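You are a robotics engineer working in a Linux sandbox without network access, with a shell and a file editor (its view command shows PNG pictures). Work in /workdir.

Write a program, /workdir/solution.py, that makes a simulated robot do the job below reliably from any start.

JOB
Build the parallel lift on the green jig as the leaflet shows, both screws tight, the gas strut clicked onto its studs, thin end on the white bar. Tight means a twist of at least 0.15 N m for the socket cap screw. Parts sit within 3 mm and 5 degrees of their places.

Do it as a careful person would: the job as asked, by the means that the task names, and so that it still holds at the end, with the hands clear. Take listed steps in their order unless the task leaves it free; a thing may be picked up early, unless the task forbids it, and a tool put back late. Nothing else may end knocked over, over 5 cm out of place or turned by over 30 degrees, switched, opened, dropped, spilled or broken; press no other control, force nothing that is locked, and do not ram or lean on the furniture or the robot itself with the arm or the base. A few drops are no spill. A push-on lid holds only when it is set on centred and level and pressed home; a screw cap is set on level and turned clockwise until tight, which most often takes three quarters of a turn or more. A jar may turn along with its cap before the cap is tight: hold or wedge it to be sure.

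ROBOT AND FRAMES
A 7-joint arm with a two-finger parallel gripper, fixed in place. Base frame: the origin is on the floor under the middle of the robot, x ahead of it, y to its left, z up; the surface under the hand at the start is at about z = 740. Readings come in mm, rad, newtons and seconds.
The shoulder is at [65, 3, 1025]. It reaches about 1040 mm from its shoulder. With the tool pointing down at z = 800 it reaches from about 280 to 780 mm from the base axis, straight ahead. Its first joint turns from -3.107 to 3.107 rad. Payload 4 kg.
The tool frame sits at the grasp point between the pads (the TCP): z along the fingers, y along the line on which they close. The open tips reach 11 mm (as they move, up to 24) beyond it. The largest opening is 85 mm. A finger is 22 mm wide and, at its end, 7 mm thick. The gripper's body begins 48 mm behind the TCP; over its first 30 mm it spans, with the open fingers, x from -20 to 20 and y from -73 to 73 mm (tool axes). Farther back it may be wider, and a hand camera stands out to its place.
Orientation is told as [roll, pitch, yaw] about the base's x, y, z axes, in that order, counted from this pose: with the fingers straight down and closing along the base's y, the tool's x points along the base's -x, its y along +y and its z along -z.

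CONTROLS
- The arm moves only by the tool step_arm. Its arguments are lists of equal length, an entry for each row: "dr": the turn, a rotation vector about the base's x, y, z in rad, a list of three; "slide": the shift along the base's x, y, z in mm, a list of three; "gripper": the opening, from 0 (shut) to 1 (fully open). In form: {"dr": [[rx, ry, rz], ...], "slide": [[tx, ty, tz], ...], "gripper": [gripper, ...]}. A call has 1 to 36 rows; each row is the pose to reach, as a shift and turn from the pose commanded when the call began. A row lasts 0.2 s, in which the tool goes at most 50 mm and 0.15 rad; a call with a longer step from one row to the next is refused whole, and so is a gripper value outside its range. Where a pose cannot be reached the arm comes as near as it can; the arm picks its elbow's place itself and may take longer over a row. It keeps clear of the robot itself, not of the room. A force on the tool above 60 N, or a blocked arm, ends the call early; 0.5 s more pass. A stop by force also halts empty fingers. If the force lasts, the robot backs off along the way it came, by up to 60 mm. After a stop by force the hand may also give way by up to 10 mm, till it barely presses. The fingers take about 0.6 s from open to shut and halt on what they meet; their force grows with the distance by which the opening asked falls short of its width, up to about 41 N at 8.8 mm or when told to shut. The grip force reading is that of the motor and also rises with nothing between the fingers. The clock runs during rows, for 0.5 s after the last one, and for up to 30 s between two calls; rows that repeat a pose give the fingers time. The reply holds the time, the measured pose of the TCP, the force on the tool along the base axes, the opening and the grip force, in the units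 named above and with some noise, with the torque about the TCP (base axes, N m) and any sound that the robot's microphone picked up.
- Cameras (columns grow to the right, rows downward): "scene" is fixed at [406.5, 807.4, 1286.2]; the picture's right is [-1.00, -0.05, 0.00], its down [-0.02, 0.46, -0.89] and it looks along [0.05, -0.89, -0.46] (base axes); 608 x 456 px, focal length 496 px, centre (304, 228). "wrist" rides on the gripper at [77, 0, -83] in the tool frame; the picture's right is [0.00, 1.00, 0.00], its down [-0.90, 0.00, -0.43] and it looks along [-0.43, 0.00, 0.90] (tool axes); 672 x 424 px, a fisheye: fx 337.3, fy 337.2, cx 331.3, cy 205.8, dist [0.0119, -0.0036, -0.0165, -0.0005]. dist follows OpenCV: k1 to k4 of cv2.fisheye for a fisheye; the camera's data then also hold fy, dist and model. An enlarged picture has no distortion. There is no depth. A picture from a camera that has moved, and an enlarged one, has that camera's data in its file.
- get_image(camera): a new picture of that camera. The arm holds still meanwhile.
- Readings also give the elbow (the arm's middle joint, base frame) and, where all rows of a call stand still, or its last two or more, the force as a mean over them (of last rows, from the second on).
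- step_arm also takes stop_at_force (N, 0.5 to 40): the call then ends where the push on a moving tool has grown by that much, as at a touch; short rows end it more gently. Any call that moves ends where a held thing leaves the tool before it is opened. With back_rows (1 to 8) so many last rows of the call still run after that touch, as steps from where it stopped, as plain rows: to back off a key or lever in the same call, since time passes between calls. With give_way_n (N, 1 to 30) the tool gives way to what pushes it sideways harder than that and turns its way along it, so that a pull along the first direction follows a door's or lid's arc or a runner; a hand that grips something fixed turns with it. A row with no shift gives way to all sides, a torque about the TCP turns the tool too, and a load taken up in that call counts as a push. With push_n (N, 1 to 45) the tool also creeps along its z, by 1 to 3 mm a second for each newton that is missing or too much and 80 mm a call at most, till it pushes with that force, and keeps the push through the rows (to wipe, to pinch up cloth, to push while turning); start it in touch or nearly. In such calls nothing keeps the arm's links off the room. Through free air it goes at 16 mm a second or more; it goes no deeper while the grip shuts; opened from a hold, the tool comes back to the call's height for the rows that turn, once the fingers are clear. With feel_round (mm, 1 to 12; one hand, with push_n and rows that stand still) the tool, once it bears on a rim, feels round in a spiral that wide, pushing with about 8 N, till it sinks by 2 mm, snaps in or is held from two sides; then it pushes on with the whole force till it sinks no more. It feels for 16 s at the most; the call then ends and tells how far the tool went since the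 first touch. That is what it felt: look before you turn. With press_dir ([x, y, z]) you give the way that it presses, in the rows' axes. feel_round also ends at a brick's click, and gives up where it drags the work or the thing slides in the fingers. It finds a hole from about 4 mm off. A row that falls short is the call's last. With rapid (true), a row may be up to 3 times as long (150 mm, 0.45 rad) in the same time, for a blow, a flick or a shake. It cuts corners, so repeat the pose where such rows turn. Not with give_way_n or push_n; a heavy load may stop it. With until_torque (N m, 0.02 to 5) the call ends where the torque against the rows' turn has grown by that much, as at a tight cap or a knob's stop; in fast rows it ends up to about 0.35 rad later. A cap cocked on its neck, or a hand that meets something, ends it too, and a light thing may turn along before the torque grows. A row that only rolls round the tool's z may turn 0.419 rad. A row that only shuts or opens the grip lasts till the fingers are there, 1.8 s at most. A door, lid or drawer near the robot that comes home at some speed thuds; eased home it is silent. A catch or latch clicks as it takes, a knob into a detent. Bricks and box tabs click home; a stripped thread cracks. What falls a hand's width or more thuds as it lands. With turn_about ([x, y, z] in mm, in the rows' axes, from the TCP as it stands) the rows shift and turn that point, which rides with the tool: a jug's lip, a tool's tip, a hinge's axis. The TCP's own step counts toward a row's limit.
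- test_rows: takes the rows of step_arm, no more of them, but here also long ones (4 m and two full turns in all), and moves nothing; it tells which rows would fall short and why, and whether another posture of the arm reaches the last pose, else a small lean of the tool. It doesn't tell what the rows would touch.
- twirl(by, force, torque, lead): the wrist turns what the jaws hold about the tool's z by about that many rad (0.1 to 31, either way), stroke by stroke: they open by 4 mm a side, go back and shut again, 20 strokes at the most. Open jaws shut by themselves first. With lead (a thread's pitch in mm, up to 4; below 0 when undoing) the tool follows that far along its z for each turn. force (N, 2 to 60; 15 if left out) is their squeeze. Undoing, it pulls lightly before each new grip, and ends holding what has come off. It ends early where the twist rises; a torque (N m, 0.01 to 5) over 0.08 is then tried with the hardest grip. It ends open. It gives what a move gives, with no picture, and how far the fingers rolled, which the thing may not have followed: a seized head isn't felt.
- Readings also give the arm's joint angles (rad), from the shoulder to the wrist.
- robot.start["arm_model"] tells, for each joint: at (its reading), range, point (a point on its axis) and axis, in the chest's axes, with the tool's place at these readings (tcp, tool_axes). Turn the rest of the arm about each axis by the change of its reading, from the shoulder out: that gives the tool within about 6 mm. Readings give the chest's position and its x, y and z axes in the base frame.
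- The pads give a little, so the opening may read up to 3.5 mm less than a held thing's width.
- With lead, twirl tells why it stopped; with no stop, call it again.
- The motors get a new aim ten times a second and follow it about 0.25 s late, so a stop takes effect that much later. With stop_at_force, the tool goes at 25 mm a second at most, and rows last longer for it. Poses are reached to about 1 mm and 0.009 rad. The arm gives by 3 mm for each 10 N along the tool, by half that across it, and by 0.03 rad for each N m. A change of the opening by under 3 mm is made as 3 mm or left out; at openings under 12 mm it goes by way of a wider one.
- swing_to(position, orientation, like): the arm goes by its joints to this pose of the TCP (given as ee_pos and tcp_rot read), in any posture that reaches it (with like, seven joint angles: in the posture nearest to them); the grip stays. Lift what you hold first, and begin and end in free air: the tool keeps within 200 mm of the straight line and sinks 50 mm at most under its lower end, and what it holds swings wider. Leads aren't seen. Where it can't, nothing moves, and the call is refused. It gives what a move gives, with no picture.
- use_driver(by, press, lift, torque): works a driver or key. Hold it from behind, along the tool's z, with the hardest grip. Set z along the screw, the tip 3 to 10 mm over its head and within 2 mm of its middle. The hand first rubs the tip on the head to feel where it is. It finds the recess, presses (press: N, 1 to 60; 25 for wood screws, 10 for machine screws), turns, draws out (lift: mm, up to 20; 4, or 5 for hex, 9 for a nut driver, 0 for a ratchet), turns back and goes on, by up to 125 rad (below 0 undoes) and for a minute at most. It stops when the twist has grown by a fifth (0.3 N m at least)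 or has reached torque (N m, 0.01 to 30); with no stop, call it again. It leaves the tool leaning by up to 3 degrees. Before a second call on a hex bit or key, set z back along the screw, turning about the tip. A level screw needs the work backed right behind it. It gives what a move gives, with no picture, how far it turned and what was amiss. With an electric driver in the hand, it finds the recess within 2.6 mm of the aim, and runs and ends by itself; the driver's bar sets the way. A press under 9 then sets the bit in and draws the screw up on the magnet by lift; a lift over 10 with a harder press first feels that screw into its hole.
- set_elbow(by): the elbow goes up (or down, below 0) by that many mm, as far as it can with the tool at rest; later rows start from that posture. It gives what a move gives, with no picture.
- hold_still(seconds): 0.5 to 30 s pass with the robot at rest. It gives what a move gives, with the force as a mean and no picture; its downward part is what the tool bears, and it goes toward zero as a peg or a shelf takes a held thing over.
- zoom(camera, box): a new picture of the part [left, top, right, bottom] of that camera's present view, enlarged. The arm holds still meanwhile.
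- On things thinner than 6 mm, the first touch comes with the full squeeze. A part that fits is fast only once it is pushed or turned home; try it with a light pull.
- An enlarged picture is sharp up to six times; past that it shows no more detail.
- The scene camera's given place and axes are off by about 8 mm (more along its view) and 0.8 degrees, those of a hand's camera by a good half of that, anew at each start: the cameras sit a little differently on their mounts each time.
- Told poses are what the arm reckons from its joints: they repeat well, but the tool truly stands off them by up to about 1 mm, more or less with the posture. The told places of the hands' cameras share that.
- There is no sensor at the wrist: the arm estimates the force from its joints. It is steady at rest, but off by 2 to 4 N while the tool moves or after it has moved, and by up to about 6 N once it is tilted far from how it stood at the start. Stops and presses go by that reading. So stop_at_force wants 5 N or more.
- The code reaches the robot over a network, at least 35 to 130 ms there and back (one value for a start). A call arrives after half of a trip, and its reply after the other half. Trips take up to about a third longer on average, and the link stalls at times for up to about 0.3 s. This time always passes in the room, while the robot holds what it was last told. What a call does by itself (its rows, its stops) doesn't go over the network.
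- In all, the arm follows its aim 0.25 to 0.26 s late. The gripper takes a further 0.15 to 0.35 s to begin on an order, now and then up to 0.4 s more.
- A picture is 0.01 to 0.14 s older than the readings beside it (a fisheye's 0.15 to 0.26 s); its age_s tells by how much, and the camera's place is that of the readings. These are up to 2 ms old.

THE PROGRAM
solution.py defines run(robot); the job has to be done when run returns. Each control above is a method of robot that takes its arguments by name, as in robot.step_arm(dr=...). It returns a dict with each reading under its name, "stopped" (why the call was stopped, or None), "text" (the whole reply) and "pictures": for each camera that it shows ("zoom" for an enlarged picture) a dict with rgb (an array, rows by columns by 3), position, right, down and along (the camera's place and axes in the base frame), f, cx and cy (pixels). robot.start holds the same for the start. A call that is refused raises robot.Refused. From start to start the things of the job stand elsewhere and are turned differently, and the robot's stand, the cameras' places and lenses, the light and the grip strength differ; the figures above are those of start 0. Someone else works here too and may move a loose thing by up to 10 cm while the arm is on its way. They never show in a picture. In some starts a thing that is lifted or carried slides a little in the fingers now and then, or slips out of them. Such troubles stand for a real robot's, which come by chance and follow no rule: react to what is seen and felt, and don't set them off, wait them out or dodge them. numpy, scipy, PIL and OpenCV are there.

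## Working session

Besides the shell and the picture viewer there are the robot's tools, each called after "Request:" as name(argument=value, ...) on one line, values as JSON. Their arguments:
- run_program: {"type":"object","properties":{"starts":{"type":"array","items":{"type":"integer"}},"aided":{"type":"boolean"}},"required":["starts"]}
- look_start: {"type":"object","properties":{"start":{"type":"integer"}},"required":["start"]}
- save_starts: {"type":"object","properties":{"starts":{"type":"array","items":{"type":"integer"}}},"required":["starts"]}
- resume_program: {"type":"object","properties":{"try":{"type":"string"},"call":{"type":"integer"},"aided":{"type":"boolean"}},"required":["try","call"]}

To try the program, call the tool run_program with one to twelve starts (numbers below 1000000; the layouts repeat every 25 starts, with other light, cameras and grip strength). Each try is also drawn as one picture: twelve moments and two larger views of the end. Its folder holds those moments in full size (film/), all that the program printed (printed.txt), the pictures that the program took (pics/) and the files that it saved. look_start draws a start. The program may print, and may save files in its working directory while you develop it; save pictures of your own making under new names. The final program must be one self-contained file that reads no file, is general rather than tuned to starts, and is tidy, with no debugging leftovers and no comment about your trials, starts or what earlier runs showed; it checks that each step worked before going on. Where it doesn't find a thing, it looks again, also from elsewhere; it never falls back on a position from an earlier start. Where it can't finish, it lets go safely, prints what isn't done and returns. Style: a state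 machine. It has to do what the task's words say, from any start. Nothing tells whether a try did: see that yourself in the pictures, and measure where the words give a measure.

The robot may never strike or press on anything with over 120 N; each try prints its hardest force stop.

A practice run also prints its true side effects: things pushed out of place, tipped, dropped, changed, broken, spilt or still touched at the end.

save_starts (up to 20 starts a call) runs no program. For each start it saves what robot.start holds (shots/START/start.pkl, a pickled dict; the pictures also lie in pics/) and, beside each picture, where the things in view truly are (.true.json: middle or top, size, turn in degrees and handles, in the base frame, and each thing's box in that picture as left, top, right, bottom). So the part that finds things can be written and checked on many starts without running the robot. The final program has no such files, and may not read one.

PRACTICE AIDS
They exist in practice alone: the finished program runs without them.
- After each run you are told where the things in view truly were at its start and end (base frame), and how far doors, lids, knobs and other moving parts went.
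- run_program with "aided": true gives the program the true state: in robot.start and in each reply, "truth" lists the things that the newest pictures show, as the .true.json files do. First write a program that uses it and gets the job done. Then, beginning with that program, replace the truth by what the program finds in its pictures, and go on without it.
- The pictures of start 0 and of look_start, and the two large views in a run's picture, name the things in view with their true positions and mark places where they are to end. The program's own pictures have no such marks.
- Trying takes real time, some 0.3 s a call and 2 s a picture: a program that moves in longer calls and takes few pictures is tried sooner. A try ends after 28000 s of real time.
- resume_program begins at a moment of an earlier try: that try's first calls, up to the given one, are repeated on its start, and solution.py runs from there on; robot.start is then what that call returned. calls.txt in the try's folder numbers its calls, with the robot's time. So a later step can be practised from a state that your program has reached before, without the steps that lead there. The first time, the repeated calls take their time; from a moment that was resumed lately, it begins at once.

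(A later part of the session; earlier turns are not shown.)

```bash
cd /workdir; cat src/a_geometry.py src/b_shapes.py src/c_hand.py
```

```text
"""Builds the parallel lift on the green jig, as the leaflet shows it.

Lengths are in mm, angles in rad, forces in N; poses are 4 x 4 matrices in the base frame.
"""
import contextlib
import functools
import itertools

import cv2
import numpy as np
from scipy import ndimage
from scipy.optimize import least_squares
from scipy.spatial.transform import Rotation

# ---------------------------------------------------------------------------------------
# Geometry
# ---------------------------------------------------------------------------------------

EX, EY, EZ = np.eye(3)
TOOL_DOWN = np.diag([-1.0, 1.0, -1.0])


class Trouble(Exception):
    """A step did not work; it may be tried again."""


def wrap(angle):
    return (angle + np.pi) % (2 * np.pi) - np.pi


def unit(v):
    return v / np.maximum(np.linalg.norm(v, axis=-1, keepdims=True), 1e-12)


def rot(vector):
    return cv2.Rodrigues(np.asarray(vector, float))[0]


def rotvec(matrix):
    return Rotation.from_matrix(matrix).as_rotvec()


def level(angle):
    return np.array([np.cos(angle), np.sin(angle), 0.0])


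def bearing(v):
    return np.arctan2(v[1], v[0])


def pose(place=(0, 0, 0), axes=None):
    result = np.eye(4)
    result[:3, 3] = place
    if axes is not None:
        result[:3, :3] = axes
    return result


def flat_pose(x, y, z, yaw=0.0):
    return pose((x, y, z), rot(EZ * yaw))


def inverse(t):
    return pose(-t[:3, :3].T @ t[:3, 3], t[:3, :3].T)


def apply(t, points):
    return np.asarray(points, float) @ t[:3, :3].T + t[:3, 3]


def shifted(t, by):
    return pose(t[:3, 3] + by, t[:3, :3])


def raised(t, by):
    return shifted(t, EZ * by)


def tool_axes(heading, pitch=0.0, roll=0.0):
    """The camera's side faces the heading; with pitch > 0 the fingers point that way too."""
    return rot(EZ * heading) @ rot(EX * roll) @ rot(-EY * pitch) @ np.diag([1.0, -1.0, -1.0])


def heading_and_lean(axes):
    """Splits tool axes into a heading and a lean, the latter as a level rotation vector."""
    hinge = np.cross(-EZ, axes[:, 2])
    lean = unit(hinge) * np.arctan2(np.linalg.norm(hinge), -axes[2, 2])
    return bearing(rot(-lean) @ axes[:, 0]), lean


def rounded_box(length, width, radius, spacing=1.0):
    """The outline of a box with round corners, anticlockwise, in even steps."""
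    corners = []
    for k, (sx, sy) in enumerate(((1, 1), (-1, 1), (-1, -1), (1, -1))):
        arc = (k + np.linspace(0, 1, 13)) * np.pi / 2
        corners.append(np.c_[sx * (length / 2 - radius) + radius * np.cos(arc),
                             sy * (width / 2 - radius) + radius * np.sin(arc)])
    loop = np.vstack(corners + [corners[0][:1]])
    run = np.r_[0, np.cumsum(np.linalg.norm(np.diff(loop, axis=0), axis=1) + 1e-9)]
    at = np.linspace(0, run[-1], max(12, int(run[-1] / spacing)), endpoint=False)
    return np.c_[np.interp(at, run, loop[:, 0]), np.interp(at, run, loop[:, 1])]


def box_corners(xs, ys, zs):
    return np.array(list(itertools.product(xs, ys, zs)), float)


def segment(start, end, spacing):
    return np.linspace(start, end, int(np.linalg.norm(np.subtract(end, start)) / spacing) + 2)


def angle_between(a, b):
    """The angle by which two poses are turned against each other."""
    return np.arccos(np.clip((np.trace(a[:3, :3].T @ b[:3, :3]) - 1) / 2, -1, 1))


# ---------------------------------------------------------------------------------------
# Shapes: one description serves for seeing things and for keeping clear of them
# ---------------------------------------------------------------------------------------

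class Block:
    """A prism with round corners along the z of its frame."""

    def __init__(self, colour, length, width, low, high, radius=0.5, frame=np.eye(4)):
        self.colour, self.radius = colour, radius
        self.frame = frame @ pose((0, 0, (low + high) / 2))
        self.half = np.array([length, width, high - low]) / 2
        self.spacing = np.clip(max(length, width, high - low) / 60, 0.7, 8.0)
        self.rim = np.pad(rounded_box(length, width, radius, self.spacing), ((0, 0), (0, 1)))
        ends = EZ * self.half[2]
        self.corners = apply(self.frame, np.vstack([self.rim + ends, self.rim - ends]))
        self.shell = apply(self.frame, np.vstack([self.rim[::3] + z for z in segment(-ends, ends, 12)]))
        self.to_local = inverse(self.frame)

    def distance(self, points):
        """Signed distance of points, given in the shape's frame, from the surface."""
        q = np.abs(apply(self.to_local, points)) - self.half
        x, y = q[..., 0] + self.radius, q[..., 1] + self.radius
        side = (np.hypot(np.maximum(x, 0), np.maximum(y, 0))
                + np.minimum(np.maximum(x, y), 0) - self.radius)
        return (np.hypot(np.maximum(side, 0), np.maximum(q[..., 2], 0))
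                + np.minimum(np.maximum(side, q[..., 2]), 0))

    def silhouette(self, eye):
        """Points of the outline as seen from the eye, each with the outline's direction."""
        eye = apply(self.to_local, eye)
        along = unit(np.roll(self.rim, -1, 0) - np.roll(self.rim, 1, 0))
        facing = np.sum(np.cross(along, EZ) * (eye - self.rim), axis=1) > 0
        points, tangents = [], []
        for end in (1, -1):
            end_seen = end * eye[2] > self.half[2]
            edge = facing != end_seen
            points.append(self.rim[edge] + EZ * end * self.half[2])
            tangents.append(along[edge] * (end if end_seen else -end))
        heights = np.arange(self.spacing / 2 - self.half[2], self.half[2], self.spacing)
        for k in np.flatnonzero(facing != np.roll(facing, -1)):
            points.append((self.rim[k] + self.rim[(k + 1) % len(facing)]) / 2
                          + np.outer(heights, EZ))
            tangents.append(np.tile(EZ if facing[k] else -EZ, (len(heights), 1)))
        return apply(self.frame, np.vstack(points)), np.vstack(tangents) @ self.frame[:3, :3].T


def peg(colour, diameter, low, high, x=0.0, y=0.0):
    return Block(colour, diameter, diameter, low, high, diameter / 2, pose((x, y, 0)))


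def rod(colour, diameter, start, end, z):
    return Block(colour, diameter, diameter, start, end, diameter / 2,
                 pose((0, 0, z), rot(EY * np.pi / 2)))


class Ring:
    """A circle on a face that looks along the shape's z; the rim of a hole, unless solid."""

    def __init__(self, x, y, z, radius, solid=False):
        self.centre, self.solid = np.array([x, y, z], float), solid
        angles = np.linspace(0, 2 * np.pi, 40, endpoint=False)
        outward = np.c_[np.cos(angles), np.sin(angles), np.zeros(40)]
        self.points, self.tangents = self.centre + radius * outward, np.cross(EZ, outward)


class Shape:
    """A kind of thing, with the poses in which it can rest on a level surface.

    Its yaw has to be sought only within plus or minus spin.
    """

    def __init__(self, name, blocks, rings=(), rests=(np.eye(4),), spin=np.pi, round_about_z=False):
        self.name, self.blocks, self.rings, self.rests = name, blocks, rings, rests
        self.spin, self.round_about_z = spin, round_about_z
        self.corners = np.vstack([b.corners for b in blocks] + [r.points for r in rings])
        self.centre = (self.corners.min(axis=0) + self.corners.max(axis=0)) / 2
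        self.half = np.ptp(self.corners, axis=0) / 2
        self.radius = np.linalg.norm(self.corners - self.centre, axis=1).max()

    def yaws(self, rest):
        if self.round_about_z and abs(rest[2, 2]) > 0.9:
            return np.zeros(1)
        count = int(min(2 * self.radius, 100) * self.spin / np.pi)
        return np.linspace(-self.spin, self.spin, count, endpoint=False)


class Thing:
    """A shape at a pose."""

    def __init__(self, shape, at, score=1.0):
        self.shape, self.pose, self.score = shape, at, score
        self.sharpness = self.weakest = self.share = 0.0

    @property
    def confirmed(self):
        """Whether the fit that gave this pose was good in all its pieces."""
        return self.sharpness > (0.12 if self.shape is SCREW else 0.22) and self.score + self.sharpness > 0.5

    @property
    def rest_height(self):
        return self.pose[2, 3] - self.shape.rests[0 if self.upright else -1][2, 3]

    @property
    def centre(self):
        return apply(self.pose, self.shape.centre)

    @property
    def corners(self):
        return apply(self.pose, self.shape.corners)

    @property
    def shell(self):
        return apply(self.pose, np.vstack([block.shell for block in self.shape.blocks]))

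    @property
    def upright(self):
        return self.pose[2, 2] > 0.9

    def distance(self, points):
        local = apply(inverse(self.pose), points)
        return np.min([block.distance(local) for block in self.shape.blocks], axis=0)

    def gap(self, points, radii, most):
        """The least gap between the thing and some balls, if it is under most."""
        outside = np.abs(apply(inverse(self.pose), points) - self.shape.centre) - self.shape.half
        near = outside.max(axis=1) - radii < most
        return min(most, (self.distance(points[near]) - radii[near]).min()) if near.any() else most


def lying(radius, height, droop):
    """A round part on its side: it rests on its rim at a height, and its foot points along x."""
    axes = rot(-EY * (np.pi / 2 - droop))
    return pose(EZ * radius * np.cos(droop) - axes @ (EZ * height), axes)


TABLE_HEIGHT = 740.0
JIG_TOP, LINK_TOP, POST_TOP, BALL_TOP = 8.0, 20.0, 45.5, 59.2
LINKS = np.array([[38.0, 124.3], [-38.0, -124.3]])
HOLE_OFFSET = np.array([45.0, 0.0])
DOWEL_HOLES = np.array([link + side * HOLE_OFFSET for link in LINKS for side in (1, -1)])
BALL_POST = np.array([23.5, 82.0])
BAR_HOLE, BAR_STUD, STRUT_SOCKET = 130.0, 76.3, 77.0

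JIG = Shape("jig", [Block("green", 222, 317, 0, JIG_TOP, 10)]
            + [Block("black", 128, 42, JIG_TOP, LINK_TOP, 14, pose((*at, 0))) for at in LINKS]
            + [Block("black", 22, 46, JIG_TOP, 14, 5, pose((*(BALL_POST + [0, 10]), 0))),
               peg(None, 13, 14, 47, *BALL_POST), peg(None, 10, 47, BALL_TOP, *BALL_POST)]
            + [peg(None, 18.2, LINK_TOP, POST_TOP, *at) for at in LINKS]
            + [peg("black", 12, JIG_TOP, 12, *(side * np.array(at)))
               for at in ((96.5, 59.3), (96.5, -144.3)) for side in (1, -1)],
            [Ring(*at, LINK_TOP - 1.4, 5.1) for at in DOWEL_HOLES]
            + [Ring(*at, POST_TOP - 0.7, 4.0) for at in LINKS])
DOWEL = Shape("dowel", [peg("steel", 10, 1, 49)],
              [Ring(0, 0, 50, 3.9, solid=True), Ring(0, 0, 49, 5, solid=True)],
              (np.eye(4), lying(5, 25, 0)), round_about_z=True)
BUSH = Shape("bush", [peg("brass", 16, 0, 20), peg("brass", 22.8, 20, 25)],
             [Ring(0, 0, 24.7, 5.2)], (np.eye(4), lying(11.4, 20, 0.168)), round_about_z=True)
SCREW = Shape("screw", [peg("steel", 7.6, 0.5, 20), peg("steel", 12.9, 20, 27.7)], (),
              (lying(6.5, 20, 0.15),), round_about_z=True)
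BAR_RINGS = [Ring(side * BAR_HOLE, 0, 19.5, 8.2) for side in (1, -1)]
PLAIN_BAR = Shape("plain bar", [Block("grey", 288, 28, 0, 20, 14)], BAR_RINGS, spin=np.pi / 2)
WHITE_BAR = Shape("white bar", [Block("white", 288, 28, 0, 20, 14),
                                peg(None, 10, 20, 39.2, BAR_STUD)], BAR_RINGS)
PLATE = Shape("plate", [Block("black", 128, 42, 0, 8, 14)],
              [Ring(45, 0, 7.7, 5.2), Ring(-45, 0, 7.7, 5.2), Ring(0, 0, 7.7, 4.4)],
              spin=np.pi / 2)
STRUT = Shape("strut", [peg("black", 17.6, 0.5, 15.3, side * STRUT_SOCKET) for side in (1, -1)]
              + [rod("steel", 16, -68, 12.5, 8.5), rod("steel", 5.5, 12.5, 68, 8.5)])
DOWEL_BOARD = Shape("dowel board", [Block("blue", 200, 110, 0, 14, 9)], spin=np.pi / 2)
PLATE_REST = Shape("plate rest", [Block("blue", 190, 100, 0, 4, 9)]
                   + [Block(None, 8, 96, 4, 16, 1, pose((x, 0, 0))) for x in (30, -30)],
                   spin=np.pi / 2)
KEY_BOARD = Shape("key board", [Block("blue", 200, 70, 0, 24, 9)], spin=np.pi / 2)
KEY = Shape("key", [Block("orange", 90, 16, 90, 106, 6), peg(None, 7, 4, 90)], spin=np.pi / 2)
LEAFLET_SLOPE = pose(axes=rot(-EY * 1.10)) @ pose((148.5, 0, 0))
LEAFLET = Shape("leaflet", [Block("white", 297, 420, -2, 0, frame=LEAFLET_SLOPE),
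                            Block("bulk", 290, 414, -25, -2, frame=LEAFLET_SLOPE),
                            Block("bulk", 170, 420, 0, 2, frame=pose((108, 0, 0)))],
                spin=0.8)
# ---------------------------------------------------------------------------------------
# The arm and its hand
# ---------------------------------------------------------------------------------------

UPPER_ARM, FOREARM, WRIST_TO_TCP = 420.8, 314.3, 309.5
JOINT_GIVE = np.array([0.5e-6] * 4 + [2e-6] * 3)
FULL_OPENING = 85.0
SETTLING_ROWS = 4
CAMERA_MOUNT = pose((77, 0, -83), np.array([[0, -0.903, -0.43], [1, 0, 0], [0, -0.43, 0.903]]))


def tip_reach(opening):
    """How far the finger tips stand beyond the TCP."""
    return float(np.interp(opening, [0, 10, 20, 30, 40, 50, 60, 85],
                           [24.1, 24.4, 24.2, 23.7, 22.7, 21.1, 18.9, 11.1]))


def finger_parts(opening):
    """The corners of convex pieces that make up the fingers, in the tool's frame."""
    tip, inner = tip_reach(opening), opening / 2
    knuckle = np.interp(opening, [0, 85], [62, 69]), np.interp(opening, [0, 85], [-63, -84])
    pieces = (([(inner, tip), (inner + 7.5, tip), (inner + 14.5, tip - 37), (inner, tip - 38)], 11),
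              ([(inner + 2, tip - 38), (inner + 15, tip - 37), (inner + 32, tip - 47), knuckle,
                (30, -85)], 13.5),
              ([(inner + 1, tip - 41), (inner + 14, tip - 41), (20, -80), (7, -80)], 20))
    return [np.array([(x, side * y, z) for y, z in outline for x in (-half, half)])
            for outline, half in pieces for side in (1, -1)]


@functools.lru_cache(maxsize=None)
def gripper_balls(opening):
    """Centres and radii of balls that cover the fingers, the hand, its camera and the wrist."""
    skin = []
    for part, spacing in zip(finger_parts(opening), (4, 4, 8, 8, 9, 9)):
        front, back = part[::2], part[1::2]
        rim = np.vstack([segment(a, b, spacing)[:-1] for a, b in zip(front, np.roll(front, 1, 0))])
        skin += [rim + shift for shift in segment(np.zeros(3), back[0] - front[0], spacing)]
    bulk = ([(x, y, -64, 17) for x in (-6, 6) for y in (-18, 0, 18)]
            + [(0, 0, -z, 46) for z in (108, 135)] + [(0, 0, -z, 54) for z in range(170, 380, 35)]
            + [(x, y, z, 19) for x in (70, 94) for y in (-9, 9) for z in (-88, -110)]
            + [(-48, 0, z, 19) for z in (-90, -115)] + [(55, y, -160, 36) for y in (-22, 22)])
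    balls = np.vstack([np.pad(np.vstack(skin), ((0, 0), (0, 1))), bulk])
    return balls[:, :3], balls[:, 3]


def fisheye_pixels(camera, lens, points):
    """Where points lie in the wrist camera's whole picture."""
    p = apply(inverse(camera), points)
    off_axis = np.arctan2(np.linalg.norm(p[:, :2], axis=1), p[:, 2])
    return [lens["cx"], lens["cy"]] + lens["f"] * off_axis[:, None] * unit(p[:, :2])


class Hand:
    """Moves the tool and keeps its latest readings."""

    def __init__(self, robot):
        self.robot = robot
        self.model = robot.start["arm_model"]
        self.chest = np.array(robot.start["chest position"], float)
        first_joint = self.model["point"][0]
        self.shoulder = self.chest + [first_joint[0], first_joint[1], 0.0]
        self.asked_opening = FULL_OPENING
        self.sounds = []
        self.pressed_to = None
        self.note(robot.start)

    def note(self, reply):
        self.reply = reply
        axes = Rotation.from_euler("xyz", reply["tcp_rot"]).as_matrix() @ TOOL_DOWN
        self.pose = pose(reply["ee_pos"], axes)
        self.force = np.array(reply["wrist_force"], float)
        self.joints = np.array(reply["joint angles"], float)
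        self.opening = reply["width"]
        if reply.get("heard"):
            self.sounds.append(str(reply["heard"]))
        return reply

    @property
    def place(self):
        return self.pose[:3, 3]

    def azimuth(self, place):
        return bearing(place - self.shoulder)

    def round_shoulder(self, radius, azimuth, height):
        return self.shoulder * [1, 1, 0] + radius * level(azimuth) + EZ * height

    def posture(self, tool):
        """Joint angles for a pose with the elbow upright, and the reach that is left."""
        d = tool[:3, 3] - WRIST_TO_TCP * tool[:3, 2] - self.shoulder
        span = np.linalg.norm(d)
        cosine = (span ** 2 - UPPER_ARM ** 2 - FOREARM ** 2) / (2 * UPPER_ARM * FOREARM)
        elbow = np.arccos(np.clip(cosine, -1, 1))
        lift = np.arctan2(np.hypot(d[0], d[1]), d[2]) - np.arctan2(
            FOREARM * np.sin(elbow), UPPER_ARM + FOREARM * np.cos(elbow))
        m = (rot(EZ * bearing(d)) @ rot(EY * (lift + elbow))).T @ tool[:3, :3] * [-1, -1, 1]
        wrist = [-np.arctan2(m[1, 2], m[0, 2]), np.arccos(np.clip(m[2, 2], -1, 1)),
                 -np.arctan2(m[2, 1], -m[2, 0])]
        if abs(wrist[0]) > 2.0:
            wrist = [wrap(wrist[0] + np.pi), -wrist[1], wrap(wrist[2] + np.pi)]
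        return np.array([bearing(d), lift, 0.0, elbow, *wrist]), UPPER_ARM + FOREARM - span

    def strain(self, tool):
        """How awkward a pose is for the arm: 0 at ease, infinite out of reach."""
        q, spare = self.posture(tool)
        if spare < 2.5 or q[3] > 2.48 or abs(q[5]) > 1.95 or abs(q[6]) > 2.85 or q[1] < -0.1:
            return np.inf
        return (max(0, 1 - spare / 35) ** 2 * 2 + max(0, 0.45 - q[5]) * 2
                + max(0, abs(q[6]) - 2.2) * 1.5 + max(0, q[3] - 2.15) * 4
                + max(0, 0.1 - q[1]) * 5 + 0.12 * abs(q[6]))

    def balls(self, tool, opening):
        """Balls that cover the hand and the forearm at a pose."""
        centres, radii = gripper_balls(round(opening))
        q = self.posture(tool)[0]
        elbow = self.shoulder + UPPER_ARM * (level(q[0]) * np.sin(q[1]) + EZ * np.cos(q[1]))
        forearm = np.linspace(apply(tool, -EZ * WRIST_TO_TCP), elbow, 8)
        return np.vstack([apply(tool, centres), forearm]), np.r_[radii, [60] * 8]

    def compliance(self):
        """How far the TCP gives for each newton on it, as a 3 x 3 matrix."""
        moved, points, axes = np.eye(4), [], []
        for at, point, axis, angle in zip(self.model["at"], self.model["point"],
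                                          self.model["axis"], self.joints):
            points.append(apply(moved, point))
            axes.append(moved[:3, :3] @ axis)
            turn = rot(np.array(axis) * (angle - at))
            moved = moved @ pose(point - turn @ point, turn)
        jacobian = np.cross(axes, apply(moved, self.model["tcp"]) - np.array(points)).T
        along = self.pose[:3, 2]
        return jacobian * JOINT_GIVE @ jacobian.T + 0.15 * (np.eye(3) + np.outer(along, along))

    def rows(self, slides, turns=None, **options):
        turns = np.zeros((len(slides), 3)) if turns is None else turns
        return self.note(self.robot.step_arm(
            dr=np.asarray(turns, float).tolist(), slide=np.asarray(slides, float).tolist(),
            gripper=[float(self.asked_opening / FULL_OPENING)] * len(slides), **options))

    def polar(self, tool):
        """A pose as radius, azimuth, height, twist and lean, the last two from the arm's plane."""
        azimuth = self.azimuth(tool[:3, 3])
        heading, lean = heading_and_lean(rot(-EZ * azimuth) @ tool[:3, :3])
        wrist = self.joints[6] if tool is self.pose else self.posture(tool)[0][6]
        return np.array([np.linalg.norm((tool[:3, 3] - self.shoulder)[:2]), azimuth, tool[2, 3],
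                         wrist + wrap(heading - wrist), lean[0], lean[1]])

    def way(self, start, end, stride=45.0):
        """Poses from start to end round the shoulder, a row's step apart."""
        first = self.polar(start)
        change = self.polar(end) - first
        length = np.linalg.norm(change[:3] * [1, first[0] + max(change[0], 0), 1])
        turn = abs(change[1] + change[3]) + np.linalg.norm(change[4:]) + abs(change[1]) / 2
        count = int(max(length / stride, turn / 0.135)) + 1
        poses = []
        for radius, azimuth, height, twist, *lean in first + np.outer(np.arange(1, count + 1) / count, change):
            poses.append(pose(self.round_shoulder(radius, azimuth, height),
                              rot(EZ * azimuth) @ rot([*lean, 0]) @ tool_axes(twist)))
        return poses

    def route(self, *stations, stride=45.0):
        return [step for start, end in zip((self.pose,) + stations, stations)
                for step in self.way(start, end, stride)]

    def follow(self, poses, **options):
        """Runs through poses; tells whether it did so without a stop."""
        for first in range(0, len(poses), 36 - SETTLING_ROWS):
            chunk = poses[first:first + 36 - SETTLING_ROWS]
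            chunk = chunk + chunk[-1:] * SETTLING_ROWS
            turns = [rotvec(t[:3, :3] @ self.pose[:3, :3].T) for t in chunk]
            if self.rows([t[:3, 3] - self.place for t in chunk], turns, **options)["stopped"]:
                return False
            if not self.is_at(chunk[-1], 6.0):
                return False
        return True

    def is_at(self, tool, within):
        return (np.linalg.norm(tool[:3, 3] - self.place) < within
                and angle_between(tool, self.pose) < within / 100)

    def go(self, *stations, stride=45.0):
        """Moves through free air by way of the given poses."""
        if not self.follow(self.route(*stations, stride=stride)):
            raise Trouble("the arm did not get where it was sent (%s)" % self.reply["stopped"])

    def feel(self, tool, force=8.0):
        """Moves slowly to a pose; tells whether it got there without touching anything."""
        return self.follow(self.way(self.pose, tool, 4.0), stop_at_force=force)

    def settle(self, tool, within=0.45, tries=4):
        """Works off the small error that is left after a move."""
        for _ in range(tries):
            error = tool[:3, 3] - self.place
            turn = rotvec(tool[:3, :3] @ self.pose[:3, :3].T)
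            if max(np.hypot(*error[:2]), abs(error[2]) / 2, 70 * np.linalg.norm(turn)) < within:
                break
            self.rows([0.75 * error] * SETTLING_ROWS, [0.75 * turn] * SETTLING_ROWS)

    def lift(self, by):
        count = int(abs(by) / 20) + 1
        self.rows([EZ * by * (k + 1) / count for k in range(count)])

    def grip(self, opening):
        self.asked_opening = opening
        self.rows(np.zeros((2, 3)))

    def raise_elbow(self):
        if abs(self.joints[2]) > 0.3:
            self.note(self.robot.set_elbow(by=200))

    def swing(self, tool):
        """Goes by the joints to a pose, into the posture with the elbow upright."""
        angles = Rotation.from_matrix(tool[:3, :3] @ TOOL_DOWN).as_euler("xyz")
        self.note(self.robot.swing_to(position=tool[:3, 3].tolist(), orientation=angles.tolist(),
                                      like=self.posture(tool)[0].tolist()))

    def press(self, xy, floor, limit, step=2.5, until=None):
        """Pushes straight down over xy till the TCP is at the floor or the force at its limit.

        The arm's give would take the tool aside, so the aim is set off against it.
        Returns the force reached; the push is taken off again.
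        """
        give = self.compliance()[:, 2]
        rest, aim, force = self.force[2], self.place.copy(), 0.0
        for _ in range(60):
            sag = max(0.0, self.place[2] - aim[2])
            sag += step / 2 if sag > 1.5 else 0.0
            drop = min(step, max(0.8, self.place[2] - floor + 0.4))
            new = np.r_[xy - give[:2] / give[2] * sag, aim[2] - drop]
            stopped = self.rows([new - aim])["stopped"]
            aim = self.place.copy() if stopped else new
            force = self.force[2] - rest
            if stopped or force > limit or self.place[2] < floor or (until and until(force)):
                break
        self.pressed_to = self.place[2]
        self.rows([np.r_[xy, self.place[2]] - aim])
        return force

    def feel_round(self, push):
        """Seeks the hole under the held part, and pushes it in."""
        self.rows(np.zeros((2, 3)), push_n=push, feel_round=4, press_dir=[0, 0, -1])
        self.pressed_to = self.place[2]
        self.rows([EZ * push / 2])
```

```bash
cd /workdir; cat src/d_vision.py
```

```text
# ---------------------------------------------------------------------------------------
# Seeing
# ---------------------------------------------------------------------------------------

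# Each colour as ranges of (lightness, warmth, greenness), counted from the table's own.
COLOURS = {"table": ((-9, 9), (-0.16, 0.2), (-0.09, 0.09)),
           "brass": ((-9, 9), (0.22, 9), (0.07, 9)),
           "orange": ((-9, 9), (0.55, 9), (-9, 0.1)),
           "blue": ((-9, 9), (-9, -0.8), (-9, 9)),
           "green": ((-0.9, 9), (-0.8, -0.2), (0.07, 9)),
           "steel": ((-9, 9), (-0.8, -0.16), (-9, 0.06)),
           "white": ((0.15, 9), (-0.8, -0.16), (-9, 0.06)),
           "grey": ((-0.6, 0.2), (-0.8, -0.16), (-9, 0.07)),
           "black": ((-9, -0.6), (-0.8, 0.1), (-9, 0.09))}
SHADED = {"white": "steel", "grey": "steel"}
COLOUR_BLUR = (0.16, 0.1, 0.04)
EDGE_WEIGHTS = np.array([1.0, 1.5, 2.0])
SIGHT_STEPS = np.array([1, 2.5, 5, 8, 12, 17, 23, 30, 38, 48, 60, 75, 90, 110])[:, None, None]


def colour_features(rgb):
    r, g, b = cv2.split(np.log(cv2.GaussianBlur(rgb.astype(np.float32), (0, 0), 0.7) + 6))
    return cv2.merge([(r + g + b) / 3, r - b, g - (r + b) / 2])


def table_colour(pictures):
    """The table is the warmest of the large surfaces in view."""
    pixels = np.vstack([colour_features(p["rgb"])[::6, ::6].reshape(-1, 3) for p in pictures])
    counts, bins = np.histogram(pixels[:, 1], np.arange(-0.5, 1.5, 0.02))
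    counts = ndimage.gaussian_filter1d(counts.astype(float), 1.5)
    peaks = (counts == ndimage.maximum_filter1d(counts, 9)) & (counts > 0.15 * counts.max())
    warmth = bins[np.flatnonzero(peaks)[-1]] + 0.01
    return np.median(pixels[np.abs(pixels[:, 1] - warmth) < 0.06], axis=0)


class View:
    """An enlarged picture of the wrist camera."""

    def __init__(self, picture, tool, opening, table, correction=np.eye(4)):
        self.told = pose(picture["position"],
                         np.c_[picture["right"], picture["down"], picture["along"]])
        self.camera = self.told @ correction
        self.f = picture["f"]
        self.middle = np.array([picture["cx"], picture["cy"]]) - 0.5
        self.features = colour_features(picture["rgb"]) - np.float32(table)
        self.size = np.array(self.features.shape[1::-1])
        self.tool, self.maps = tool, {}
        self.clear = 1 - self.cover([apply(tool, part) for part in finger_parts(opening)], 1.5)

    @property
    def eye(self):
        return self.camera[:3, 3]

    def project(self, points):
        p = apply(inverse(self.camera), points)
        return self.middle + self.f * p[..., :2] / np.maximum(p[..., 2:], 1.0)

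    def scale(self, points):
        """Pixels to the millimetre at these points."""
        return self.f / np.maximum(apply(inverse(self.camera), points)[..., 2], 1.0)

    def cover(self, clouds, margin):
        """A mask of the convex hulls of point clouds, grown by a margin in mm."""
        mask = np.zeros(self.size[::-1], np.uint8)
        for cloud in clouds:
            cloud = cloud[self.scale(cloud) < self.f / 20]
            if len(cloud) > 2:
                hull = cv2.convexHull(np.int32(np.clip(self.project(cloud), -9000, 9000)))
                cv2.fillConvexPoly(mask, hull, 1)
                grown = int(2 * margin * np.median(self.scale(cloud))) + 1
                cv2.polylines(mask, [hull], True, 1, min(grown, 200))
        return mask.astype(np.float32)

    def colour(self, name):
        """How well each pixel suits a colour, from 0 to 1."""
        if name not in self.maps:
            suits = np.ones(self.size[::-1], np.float32)
            for x, (low, high), blur in zip(cv2.split(self.features), COLOURS[name], COLOUR_BLUR):
                suits *= np.clip(np.minimum(x - low, high - x) / (2 * blur) + 0.5, 0, 1)
            self.maps[name] = suits
        return self.maps[name]

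    def shows(self, points, border=4):
        uv = self.project(points).reshape(-1, 2)
        inside = np.all((uv > border) & (uv < self.size - 1 - border), axis=1)
        return inside & (sample(self.clear, uv[:, None])[:, 0] > 0.99)

    def flatten(self, image, corner, size, step, height):
        """The image as it falls on a level plane, with columns along x and rows along y."""
        intrinsic = np.array([[self.f, 0, self.middle[0]], [0, self.f, self.middle[1]], [0, 0, 1]])
        plane = self.camera[:3, :3].T @ np.c_[EX * step, EY * step, np.r_[corner, height] - self.eye]
        blur = 0.4 * step * self.f / abs(self.eye[2] - height)
        flat = cv2.warpPerspective(cv2.GaussianBlur(image, (0, 0), blur), intrinsic @ plane,
                                   tuple(size), flags=cv2.INTER_LINEAR | cv2.WARP_INVERSE_MAP)
        columns, rows = np.ogrid[:size[0], :size[1]]
        return flat * (plane[2, 0] * columns + plane[2, 1] * rows + plane[2, 2] > 0).T


def sample(image, uv):
    uv = np.float32(uv)
    return cv2.remap(image, uv[..., 0], uv[..., 1], cv2.INTER_LINEAR,
                     borderMode=cv2.BORDER_REPLICATE)


class Outline:
    """The edges of a thing that a view should show."""

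    def __init__(self, thing, view, others=()):
        eye = apply(inverse(thing.pose), view.eye)
        pieces = [(*block.silhouette(eye), SHADED.get(block.colour, block.colour or ""))
                  for block in thing.shape.blocks if block.colour != "bulk"]
        pieces += [(ring.points, ring.tangents, "" if ring.solid else "hole")
                   for ring in thing.shape.rings if eye[2] > ring.centre[2]]
        points = apply(thing.pose, np.vstack([piece[0] for piece in pieces]))
        tangents = np.vstack([piece[1] for piece in pieces]) @ thing.pose[:3, :3].T
        colours = np.concatenate([[piece[2]] * len(piece[0]) for piece in pieces])
        piece_of = np.repeat(np.arange(len(pieces)), [len(piece[0]) for piece in pieces])
        sight = points + SIGHT_STEPS * unit(view.eye - points)
        exposed = np.ones(len(points), bool)
        if thing.shape.blocks:
            exposed = thing.distance(sight).min(axis=0) > -0.8
        seen = exposed & view.shows(points)
        for other in others:
            if (other is not thing and np.linalg.norm(other.centre - thing.centre)
                    < other.shape.radius + thing.shape.radius + 60):
                seen &= other.distance(sight).min(axis=0) > -0.5
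        self.view, self.share = view, seen.sum() / max(exposed.sum(), 1)
        self.points, self.colours, self.piece_of = points[seen], colours[seen], piece_of[seen]
        self.uv, self.scale = view.project(self.points), view.scale(self.points)
        run = unit(view.project(self.points + 0.1 * tangents[seen]) - self.uv)
        self.outward = np.c_[-run[:, 1], run[:, 0]]

    def across(self, offsets):
        """Pixels at offsets in mm from each edge point, outward."""
        return self.uv[:, None] + np.multiply.outer(self.scale, offsets)[..., None] * self.outward[:, None]

    def own_colour(self, offsets):
        result = np.zeros((len(self.points), len(offsets)))
        for name in set(self.colours) & set(COLOURS):
            of = self.colours == name
            result[of] = sample(self.view.colour(name), self.across(offsets)[of])
        return result

    def strength(self, offsets, blur):
        """How much the picture looks like this edge at each offset, from 0 to 1."""
        sigma = max(blur, 0.9 / self.scale.mean()) / (offsets[1] - offsets[0])

        def step(profile):
            return ndimage.gaussian_filter1d(profile, sigma, axis=1, order=1) * sigma * 2.5

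        change = step(sample(self.view.features, self.across(offsets)))
        size = np.linalg.norm(change * EDGE_WEIGHTS, axis=2)
        hole = self.colours == "hole"
        size[hole] *= np.where(change[hole, :, 0] > 0, 1.0, 0.3)
        coloured = np.isin(self.colours, list(COLOURS))[:, None]
        return (np.where(coloured, 0.5, 1.0) * size / (size + 0.3)
                + 0.5 * np.clip(-step(self.own_colour(offsets)), 0, 1))

    def response(self, centre, freedom):
        """How far each edge point moves outward for a step along each freedom."""
        moves = freedom[:, None, 3:] + np.cross(freedom[:, None, :3], self.points - centre)
        shift = (self.view.project(self.points + 0.1 * moves) - self.uv) / 0.1
        return (np.sum(shift * self.outward, axis=2) / self.scale).T


def freedoms(thing, shifts=(EX, EY), turns=(EZ,)):
    """Ways in which a thing may be off, each scaled to move it by about a millimetre."""
    if thing.shape.round_about_z:
        turns = [axis for axis in turns if abs(unit(axis) @ thing.pose[:3, 2]) < 0.9]
    return np.array([np.r_[0, 0, 0, shift] for shift in shifts]
                    + [np.r_[axis / thing.shape.radius, 0, 0, 0] for axis in turns])


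def nudged(thing, twist):
    turn = rot(twist[:3])
    return pose(thing.centre + twist[3:] - turn @ thing.centre, turn) @ thing.pose


def fit(thing, views, reach, freedom=None, others=()):
    """Moves a thing by up to about reach till its edges lie on those in the views."""
    thing = Thing(thing.shape, thing.pose, 0.0)
    freedom = freedoms(thing) if freedom is None else freedom
    dice = np.random.default_rng(0)
    for span in [s for s in (reach, reach / 2.5, reach / 6) if s > 0.9] + [0.8, 0.5]:
        outlines = [o for o in (Outline(thing, v, others) for v in views) if len(o.points) > 5]
        if not outlines:
            return thing
        offsets = np.linspace(-2 * span - 0.6, 2 * span + 0.6, 101)
        strength = np.vstack([o.strength(offsets, span / 7) for o in outlines])
        response = np.vstack([o.response(thing.centre, freedom) for o in outlines])
        rows, best = np.arange(len(strength))[:, None], np.zeros(len(freedom))
        for spread, count in ((1.0, 1200), (0.35, 300), (0.12, 200), (0.04, 100), (0.015, 100)):
            trials = best + dice.uniform(-1, 1, (count, len(best))) * span * spread
            trials[0] = best
            at = np.clip((response @ trials.T - offsets[0]) / (offsets[1] - offsets[0]), 0, 99.99)
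            index = at.astype(int)
            value = strength[rows, index] + (at - index) * np.diff(strength)[rows, index]
            merit = value.mean(axis=0) - 0.004 * np.sum((trials / span) ** 2, axis=1)
            best = trials[merit.argmax()]
        thing.pose = nudged(thing, best @ freedom)
    thing.sharpness = merit.max()
    piece_of = np.concatenate([o.piece_of for o in outlines])
    thing.weakest = min((value[piece_of == k, merit.argmax()].mean()
                         for k in np.flatnonzero(np.bincount(piece_of) > 20)), default=0.0)
    thing.score, thing.share = agreement(thing, views, others)
    return thing


def agreement(thing, views, others=()):
    """How well the colours on both sides of a thing's outline suit it, and how much is seen."""
    votes, share = [np.zeros(8)], 0.0
    for view in views:
        outline = Outline(thing, view, others)
        coloured = np.isin(outline.colours, list(COLOURS))
        if coloured.any():
            depth = max(1.0, 1.8 / outline.scale.mean(), thing.shape.radius / 60)
            sides = outline.own_colour(depth * np.array([-1.6, -1.0, 1.0, 1.6]))[coloured]
            votes.append(np.clip(sides[:, :2].max(axis=1) - sides[:, 2:].min(axis=1), 0, 1))
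        share = max(share, outline.share)
    return np.concatenate(votes).mean(), share


def chart(views, colour, corner, size, step, height, known=()):
    """A level map of a colour from all views: 1 where it is, -1 where not, 0 where unseen."""
    total, weight = np.zeros((2, size[1], size[0]), np.float32)
    x, y = np.meshgrid(*(c + step * np.arange(n, dtype=np.float32) for c, n in zip(corner, size)))
    for view in views:
        hiding = [np.c_[c[:, :2], np.maximum(c[:, 2], height)] for thing in known
                  for c in (apply(thing.pose, b.corners) for b in thing.shape.blocks)
                  if c[:, 2].max() > height - 2]
        clear = view.clear * (1 - view.cover(hiding, 1.0))
        steep = 1 / (1 + ((x - view.eye[0]) ** 2 + (y - view.eye[1]) ** 2)
                     / (view.eye[2] - height) ** 2) ** 3
        total += steep * view.flatten(clear * (2 * view.colour(colour) - 1), corner, size, step, height)
        weight += steep * view.flatten(clear, corner, size, step, height)
    return total / (weight + 0.02)


def stencils(shape, at, step, height):
    """For each colour of a shape, weights that reward it inside and punish it around."""
    half = int((shape.radius + 12) / step) + 2
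    centre = apply(at, shape.centre)
    names = sorted({b.colour for b in shape.blocks} & set(COLOURS))
    painted = np.zeros((2 * half + 1,) * 2, np.uint8)
    for block in shape.blocks:
        corners = apply(at, block.corners)
        corners = corners[corners[:, 2] < height + 45]
        if block.colour in names:
            hull = cv2.convexHull(np.int32(((corners - centre)[:, :2] / step + half) * 16))
            cv2.fillConvexPoly(painted, hull, 1 + names.index(block.colour), shift=4)
    result = {}
    for k, name in enumerate(names):
        inside = painted == k + 1
        gap = ndimage.distance_transform_edt(painted == 0 if name == "steel" else ~inside)
        around = (gap > 0) & (ndimage.distance_transform_edt(~inside) <= 4)
        result[name] = np.float32(inside / inside.sum() - around / around.sum()) / 2 / len(names)
    return result


def table_outline(views, jig):
    """The convex outline of the table on which the jig stands, as far as it is seen."""
    corner, size, step = np.array([100, -1000]), (300, 500), 4
    bare = chart(views, "table", corner, size, step, TABLE_HEIGHT) > 0.3
    bare = ndimage.binary_opening(bare, iterations=1)
    under_jig = np.zeros(bare.shape, np.uint8)
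    cv2.fillConvexPoly(under_jig, cv2.convexHull(np.int32((jig.corners[:, :2] - corner) / step)), 1)
    patches, _ = ndimage.label(bare | ndimage.binary_dilation(under_jig, iterations=6))
    rows, columns = np.nonzero(bare & (patches == patches[under_jig > 0][0]))
    return cv2.convexHull(np.float32(corner + step * np.c_[columns, rows]))[:, 0]


def candidates(shape, rest, floor, views, centre, extent, count, known, table=None):
    """The best matches for a shape in one resting pose, on a map round a centre."""
    base = raised(rest, floor)
    tops = [apply(base, b.corners)[:, 2] for b in shape.blocks if b.colour]
    height = max(tops[0].max() - 3, floor + 4) if shape is not LEAFLET else floor + 4
    step = np.clip(shape.radius / 22, 1.2, 4.0)
    corner = np.asarray(centre[:2]) - extent
    size = np.int32(2 * np.asarray(extent) / step * np.ones(2))
    charts, best, best_yaw = {}, np.full(size[::-1], -1.0, np.float32), np.zeros(size[::-1])
    on_table = np.full(size[::-1], table is None, np.float32)
    if table is not None:
        cv2.fillConvexPoly(on_table, np.int32(np.round((table - corner) / step)), 1)
    for yaw in shape.yaws(rest):
        score = 0
        for name, weights in stencils(shape, flat_pose(0, 0, 0, yaw) @ base, step, height).items():
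            if name not in charts:
                charts[name] = np.minimum(chart(views, name, corner, size, step, height, known),
                                          2 * on_table - 1)
            score = score + cv2.filter2D(charts[name], -1, weights, borderType=cv2.BORDER_CONSTANT)
        best_yaw[score > best] = yaw
        best = np.maximum(best, score)
    peaks = np.argwhere((best == ndimage.maximum_filter(best, 9)) & (best > 0.2))
    found = []
    for row, column in sorted(peaks, key=lambda p: -best[p[0], p[1]])[:count]:
        thing = Thing(shape, flat_pose(0, 0, 0, best_yaw[row, column]) @ base, best[row, column])
        thing.pose = shifted(thing.pose, np.r_[corner + step * np.array([column, row])
                                               - thing.centre[:2], 0])
        found.append(thing)
    return found


def reversed_thing(thing):
    return Thing(thing.shape, nudged(thing, np.r_[EZ * np.pi, 0, 0, 0]))


def best_views(thing, views, count=2):
    """The views that show most of a thing, and most steeply."""
    def merit(view):
        return view.shows(thing.corners).mean() * (1 + unit(view.eye - thing.centre)[2])
    return [view for view in sorted(views, key=merit, reverse=True)[:count] if merit(view) > 0.3]


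def mark_at(ring, at, views, reach, others):
    """Where the middle of a ring of a thing at a known pose really lies, or None."""
    mark = Thing(Shape("mark", [], [ring]), at)
    mark = fit(mark, views, reach, freedoms(mark, turns=()), others)
    return mark.centre if mark.share > 0.6 and mark.sharpness > 0.3 else None


def sight_jig(jig, view):
    """The pixels at which a view shows the jig's holes."""
    jig = fit(jig, [view], 22, freedoms(jig, turns=()))
    jig = fit(jig, [view], 10, freedoms(jig, (EX, EY, EZ)))
    marks = [(ring, mark_at(ring, jig.pose, [view], 1.5, [jig])) for ring in JIG.rings]
    return [(view, ring.centre, view.project(at)) for ring, at in marks
            if at is not None and jig.score > 0.5]


def calibrate(jig, sightings, height_doubt):
    """Finds how the camera really sits on its mount, and the jig's exact pose with it."""
    views = list({id(s[0]): s[0] for s in sightings}.values())

    def unpack(x):
        return pose(x[:3], rot(x[3:6] / 1000)), nudged(jig, np.r_[0, 0, x[6] / 1000, x[7:10]])

    def misfit(x):
        correction, at = unpack(x)
        errors = [x[:3] / 6, x[3:6] / 10, [x[9] / height_doubt], x[10:] / 0.4]
        for view, point, pixel in sightings:
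            slip = x[10:].reshape(-1, 3)[views.index(view)]
            p = apply(inverse(view.told @ correction), apply(at, point) + slip)
            errors.append((p[:2] - (pixel - view.middle) / view.f * p[2]) / 0.15)
        return np.concatenate(errors)

    result = least_squares(misfit, np.zeros(10 + 3 * len(views)), loss="soft_l1", f_scale=2.0)
    return (*unpack(result.x), 0.15 * np.median(np.abs(result.fun[-2 * len(sightings):])))


def refine(thing, views, reach, others):
    """Fits a rough match, whichever way round suits best."""
    views = best_views(thing, views, 3)
    trials = [thing]
    if thing.shape.spin == np.pi and len(thing.shape.yaws(thing.pose)) > 1:
        trials.append(reversed_thing(thing))
    if thing.shape is LEAFLET:
        trials = [Thing(LEAFLET, thing.pose @ pose(EY * aside)) for aside in range(-120, 121, 40)]
    return max((fit(trial, views, reach, None, others) for trial in trials),
               key=lambda t: t.sharpness * len(t.shape.blocks) + t.score)


def overlaps(thing, other):
    return (np.mean(other.distance(thing.corners * 0.6 + thing.centre * 0.4) < 0) > 0.25
            and not (other.shape is DOWEL_BOARD and thing.upright))


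def find(shape, views, centre, extent, floors, known, count, table):
    """Up to count things of a shape round a centre that are not among the known ones."""
    rough = [thing for rest in shape.rests for floor in floors
             for thing in candidates(shape, rest, floor, views, centre, extent, count + 3, known, table)]
    fitted = [(refine(thing, views, 4 + shape.radius / 14, known), thing.score) for thing in rough]
    found = []
    for thing, _ in sorted(fitted, key=lambda pair: -pair[0].score - pair[0].sharpness - pair[1]):
        if thing.score > 0.3 and not any(overlaps(thing, other) for other in found + known):
            found.append(thing)
    return found


def relocate(thing, views, others):
    """Fits a thing that lies about where it is thought to, in close views."""
    trials = [fit(thing, views, 7, None, others)]
    if thing.shape.round_about_z:
        trials += [near for near in find(thing.shape, views, thing.centre, 45, [thing.rest_height],
                                         others, 0, None)
                   if np.linalg.norm(near.centre - thing.centre) < 25]
    return max(trials, key=lambda t: t.score + t.sharpness)


def seen_in_hand(thing, tool, view):
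    """A held thing as a view shows it: it can slide along the pads and turn between them."""
    x, y, z = tool[:3, :3].T
    slid = fit(thing, [view], 5, freedoms(thing, (x, z, y / 8), (y, z / 4)))
    still = fit(thing, [view], 0.5, freedoms(thing, (x,), ()))
    return thing
```

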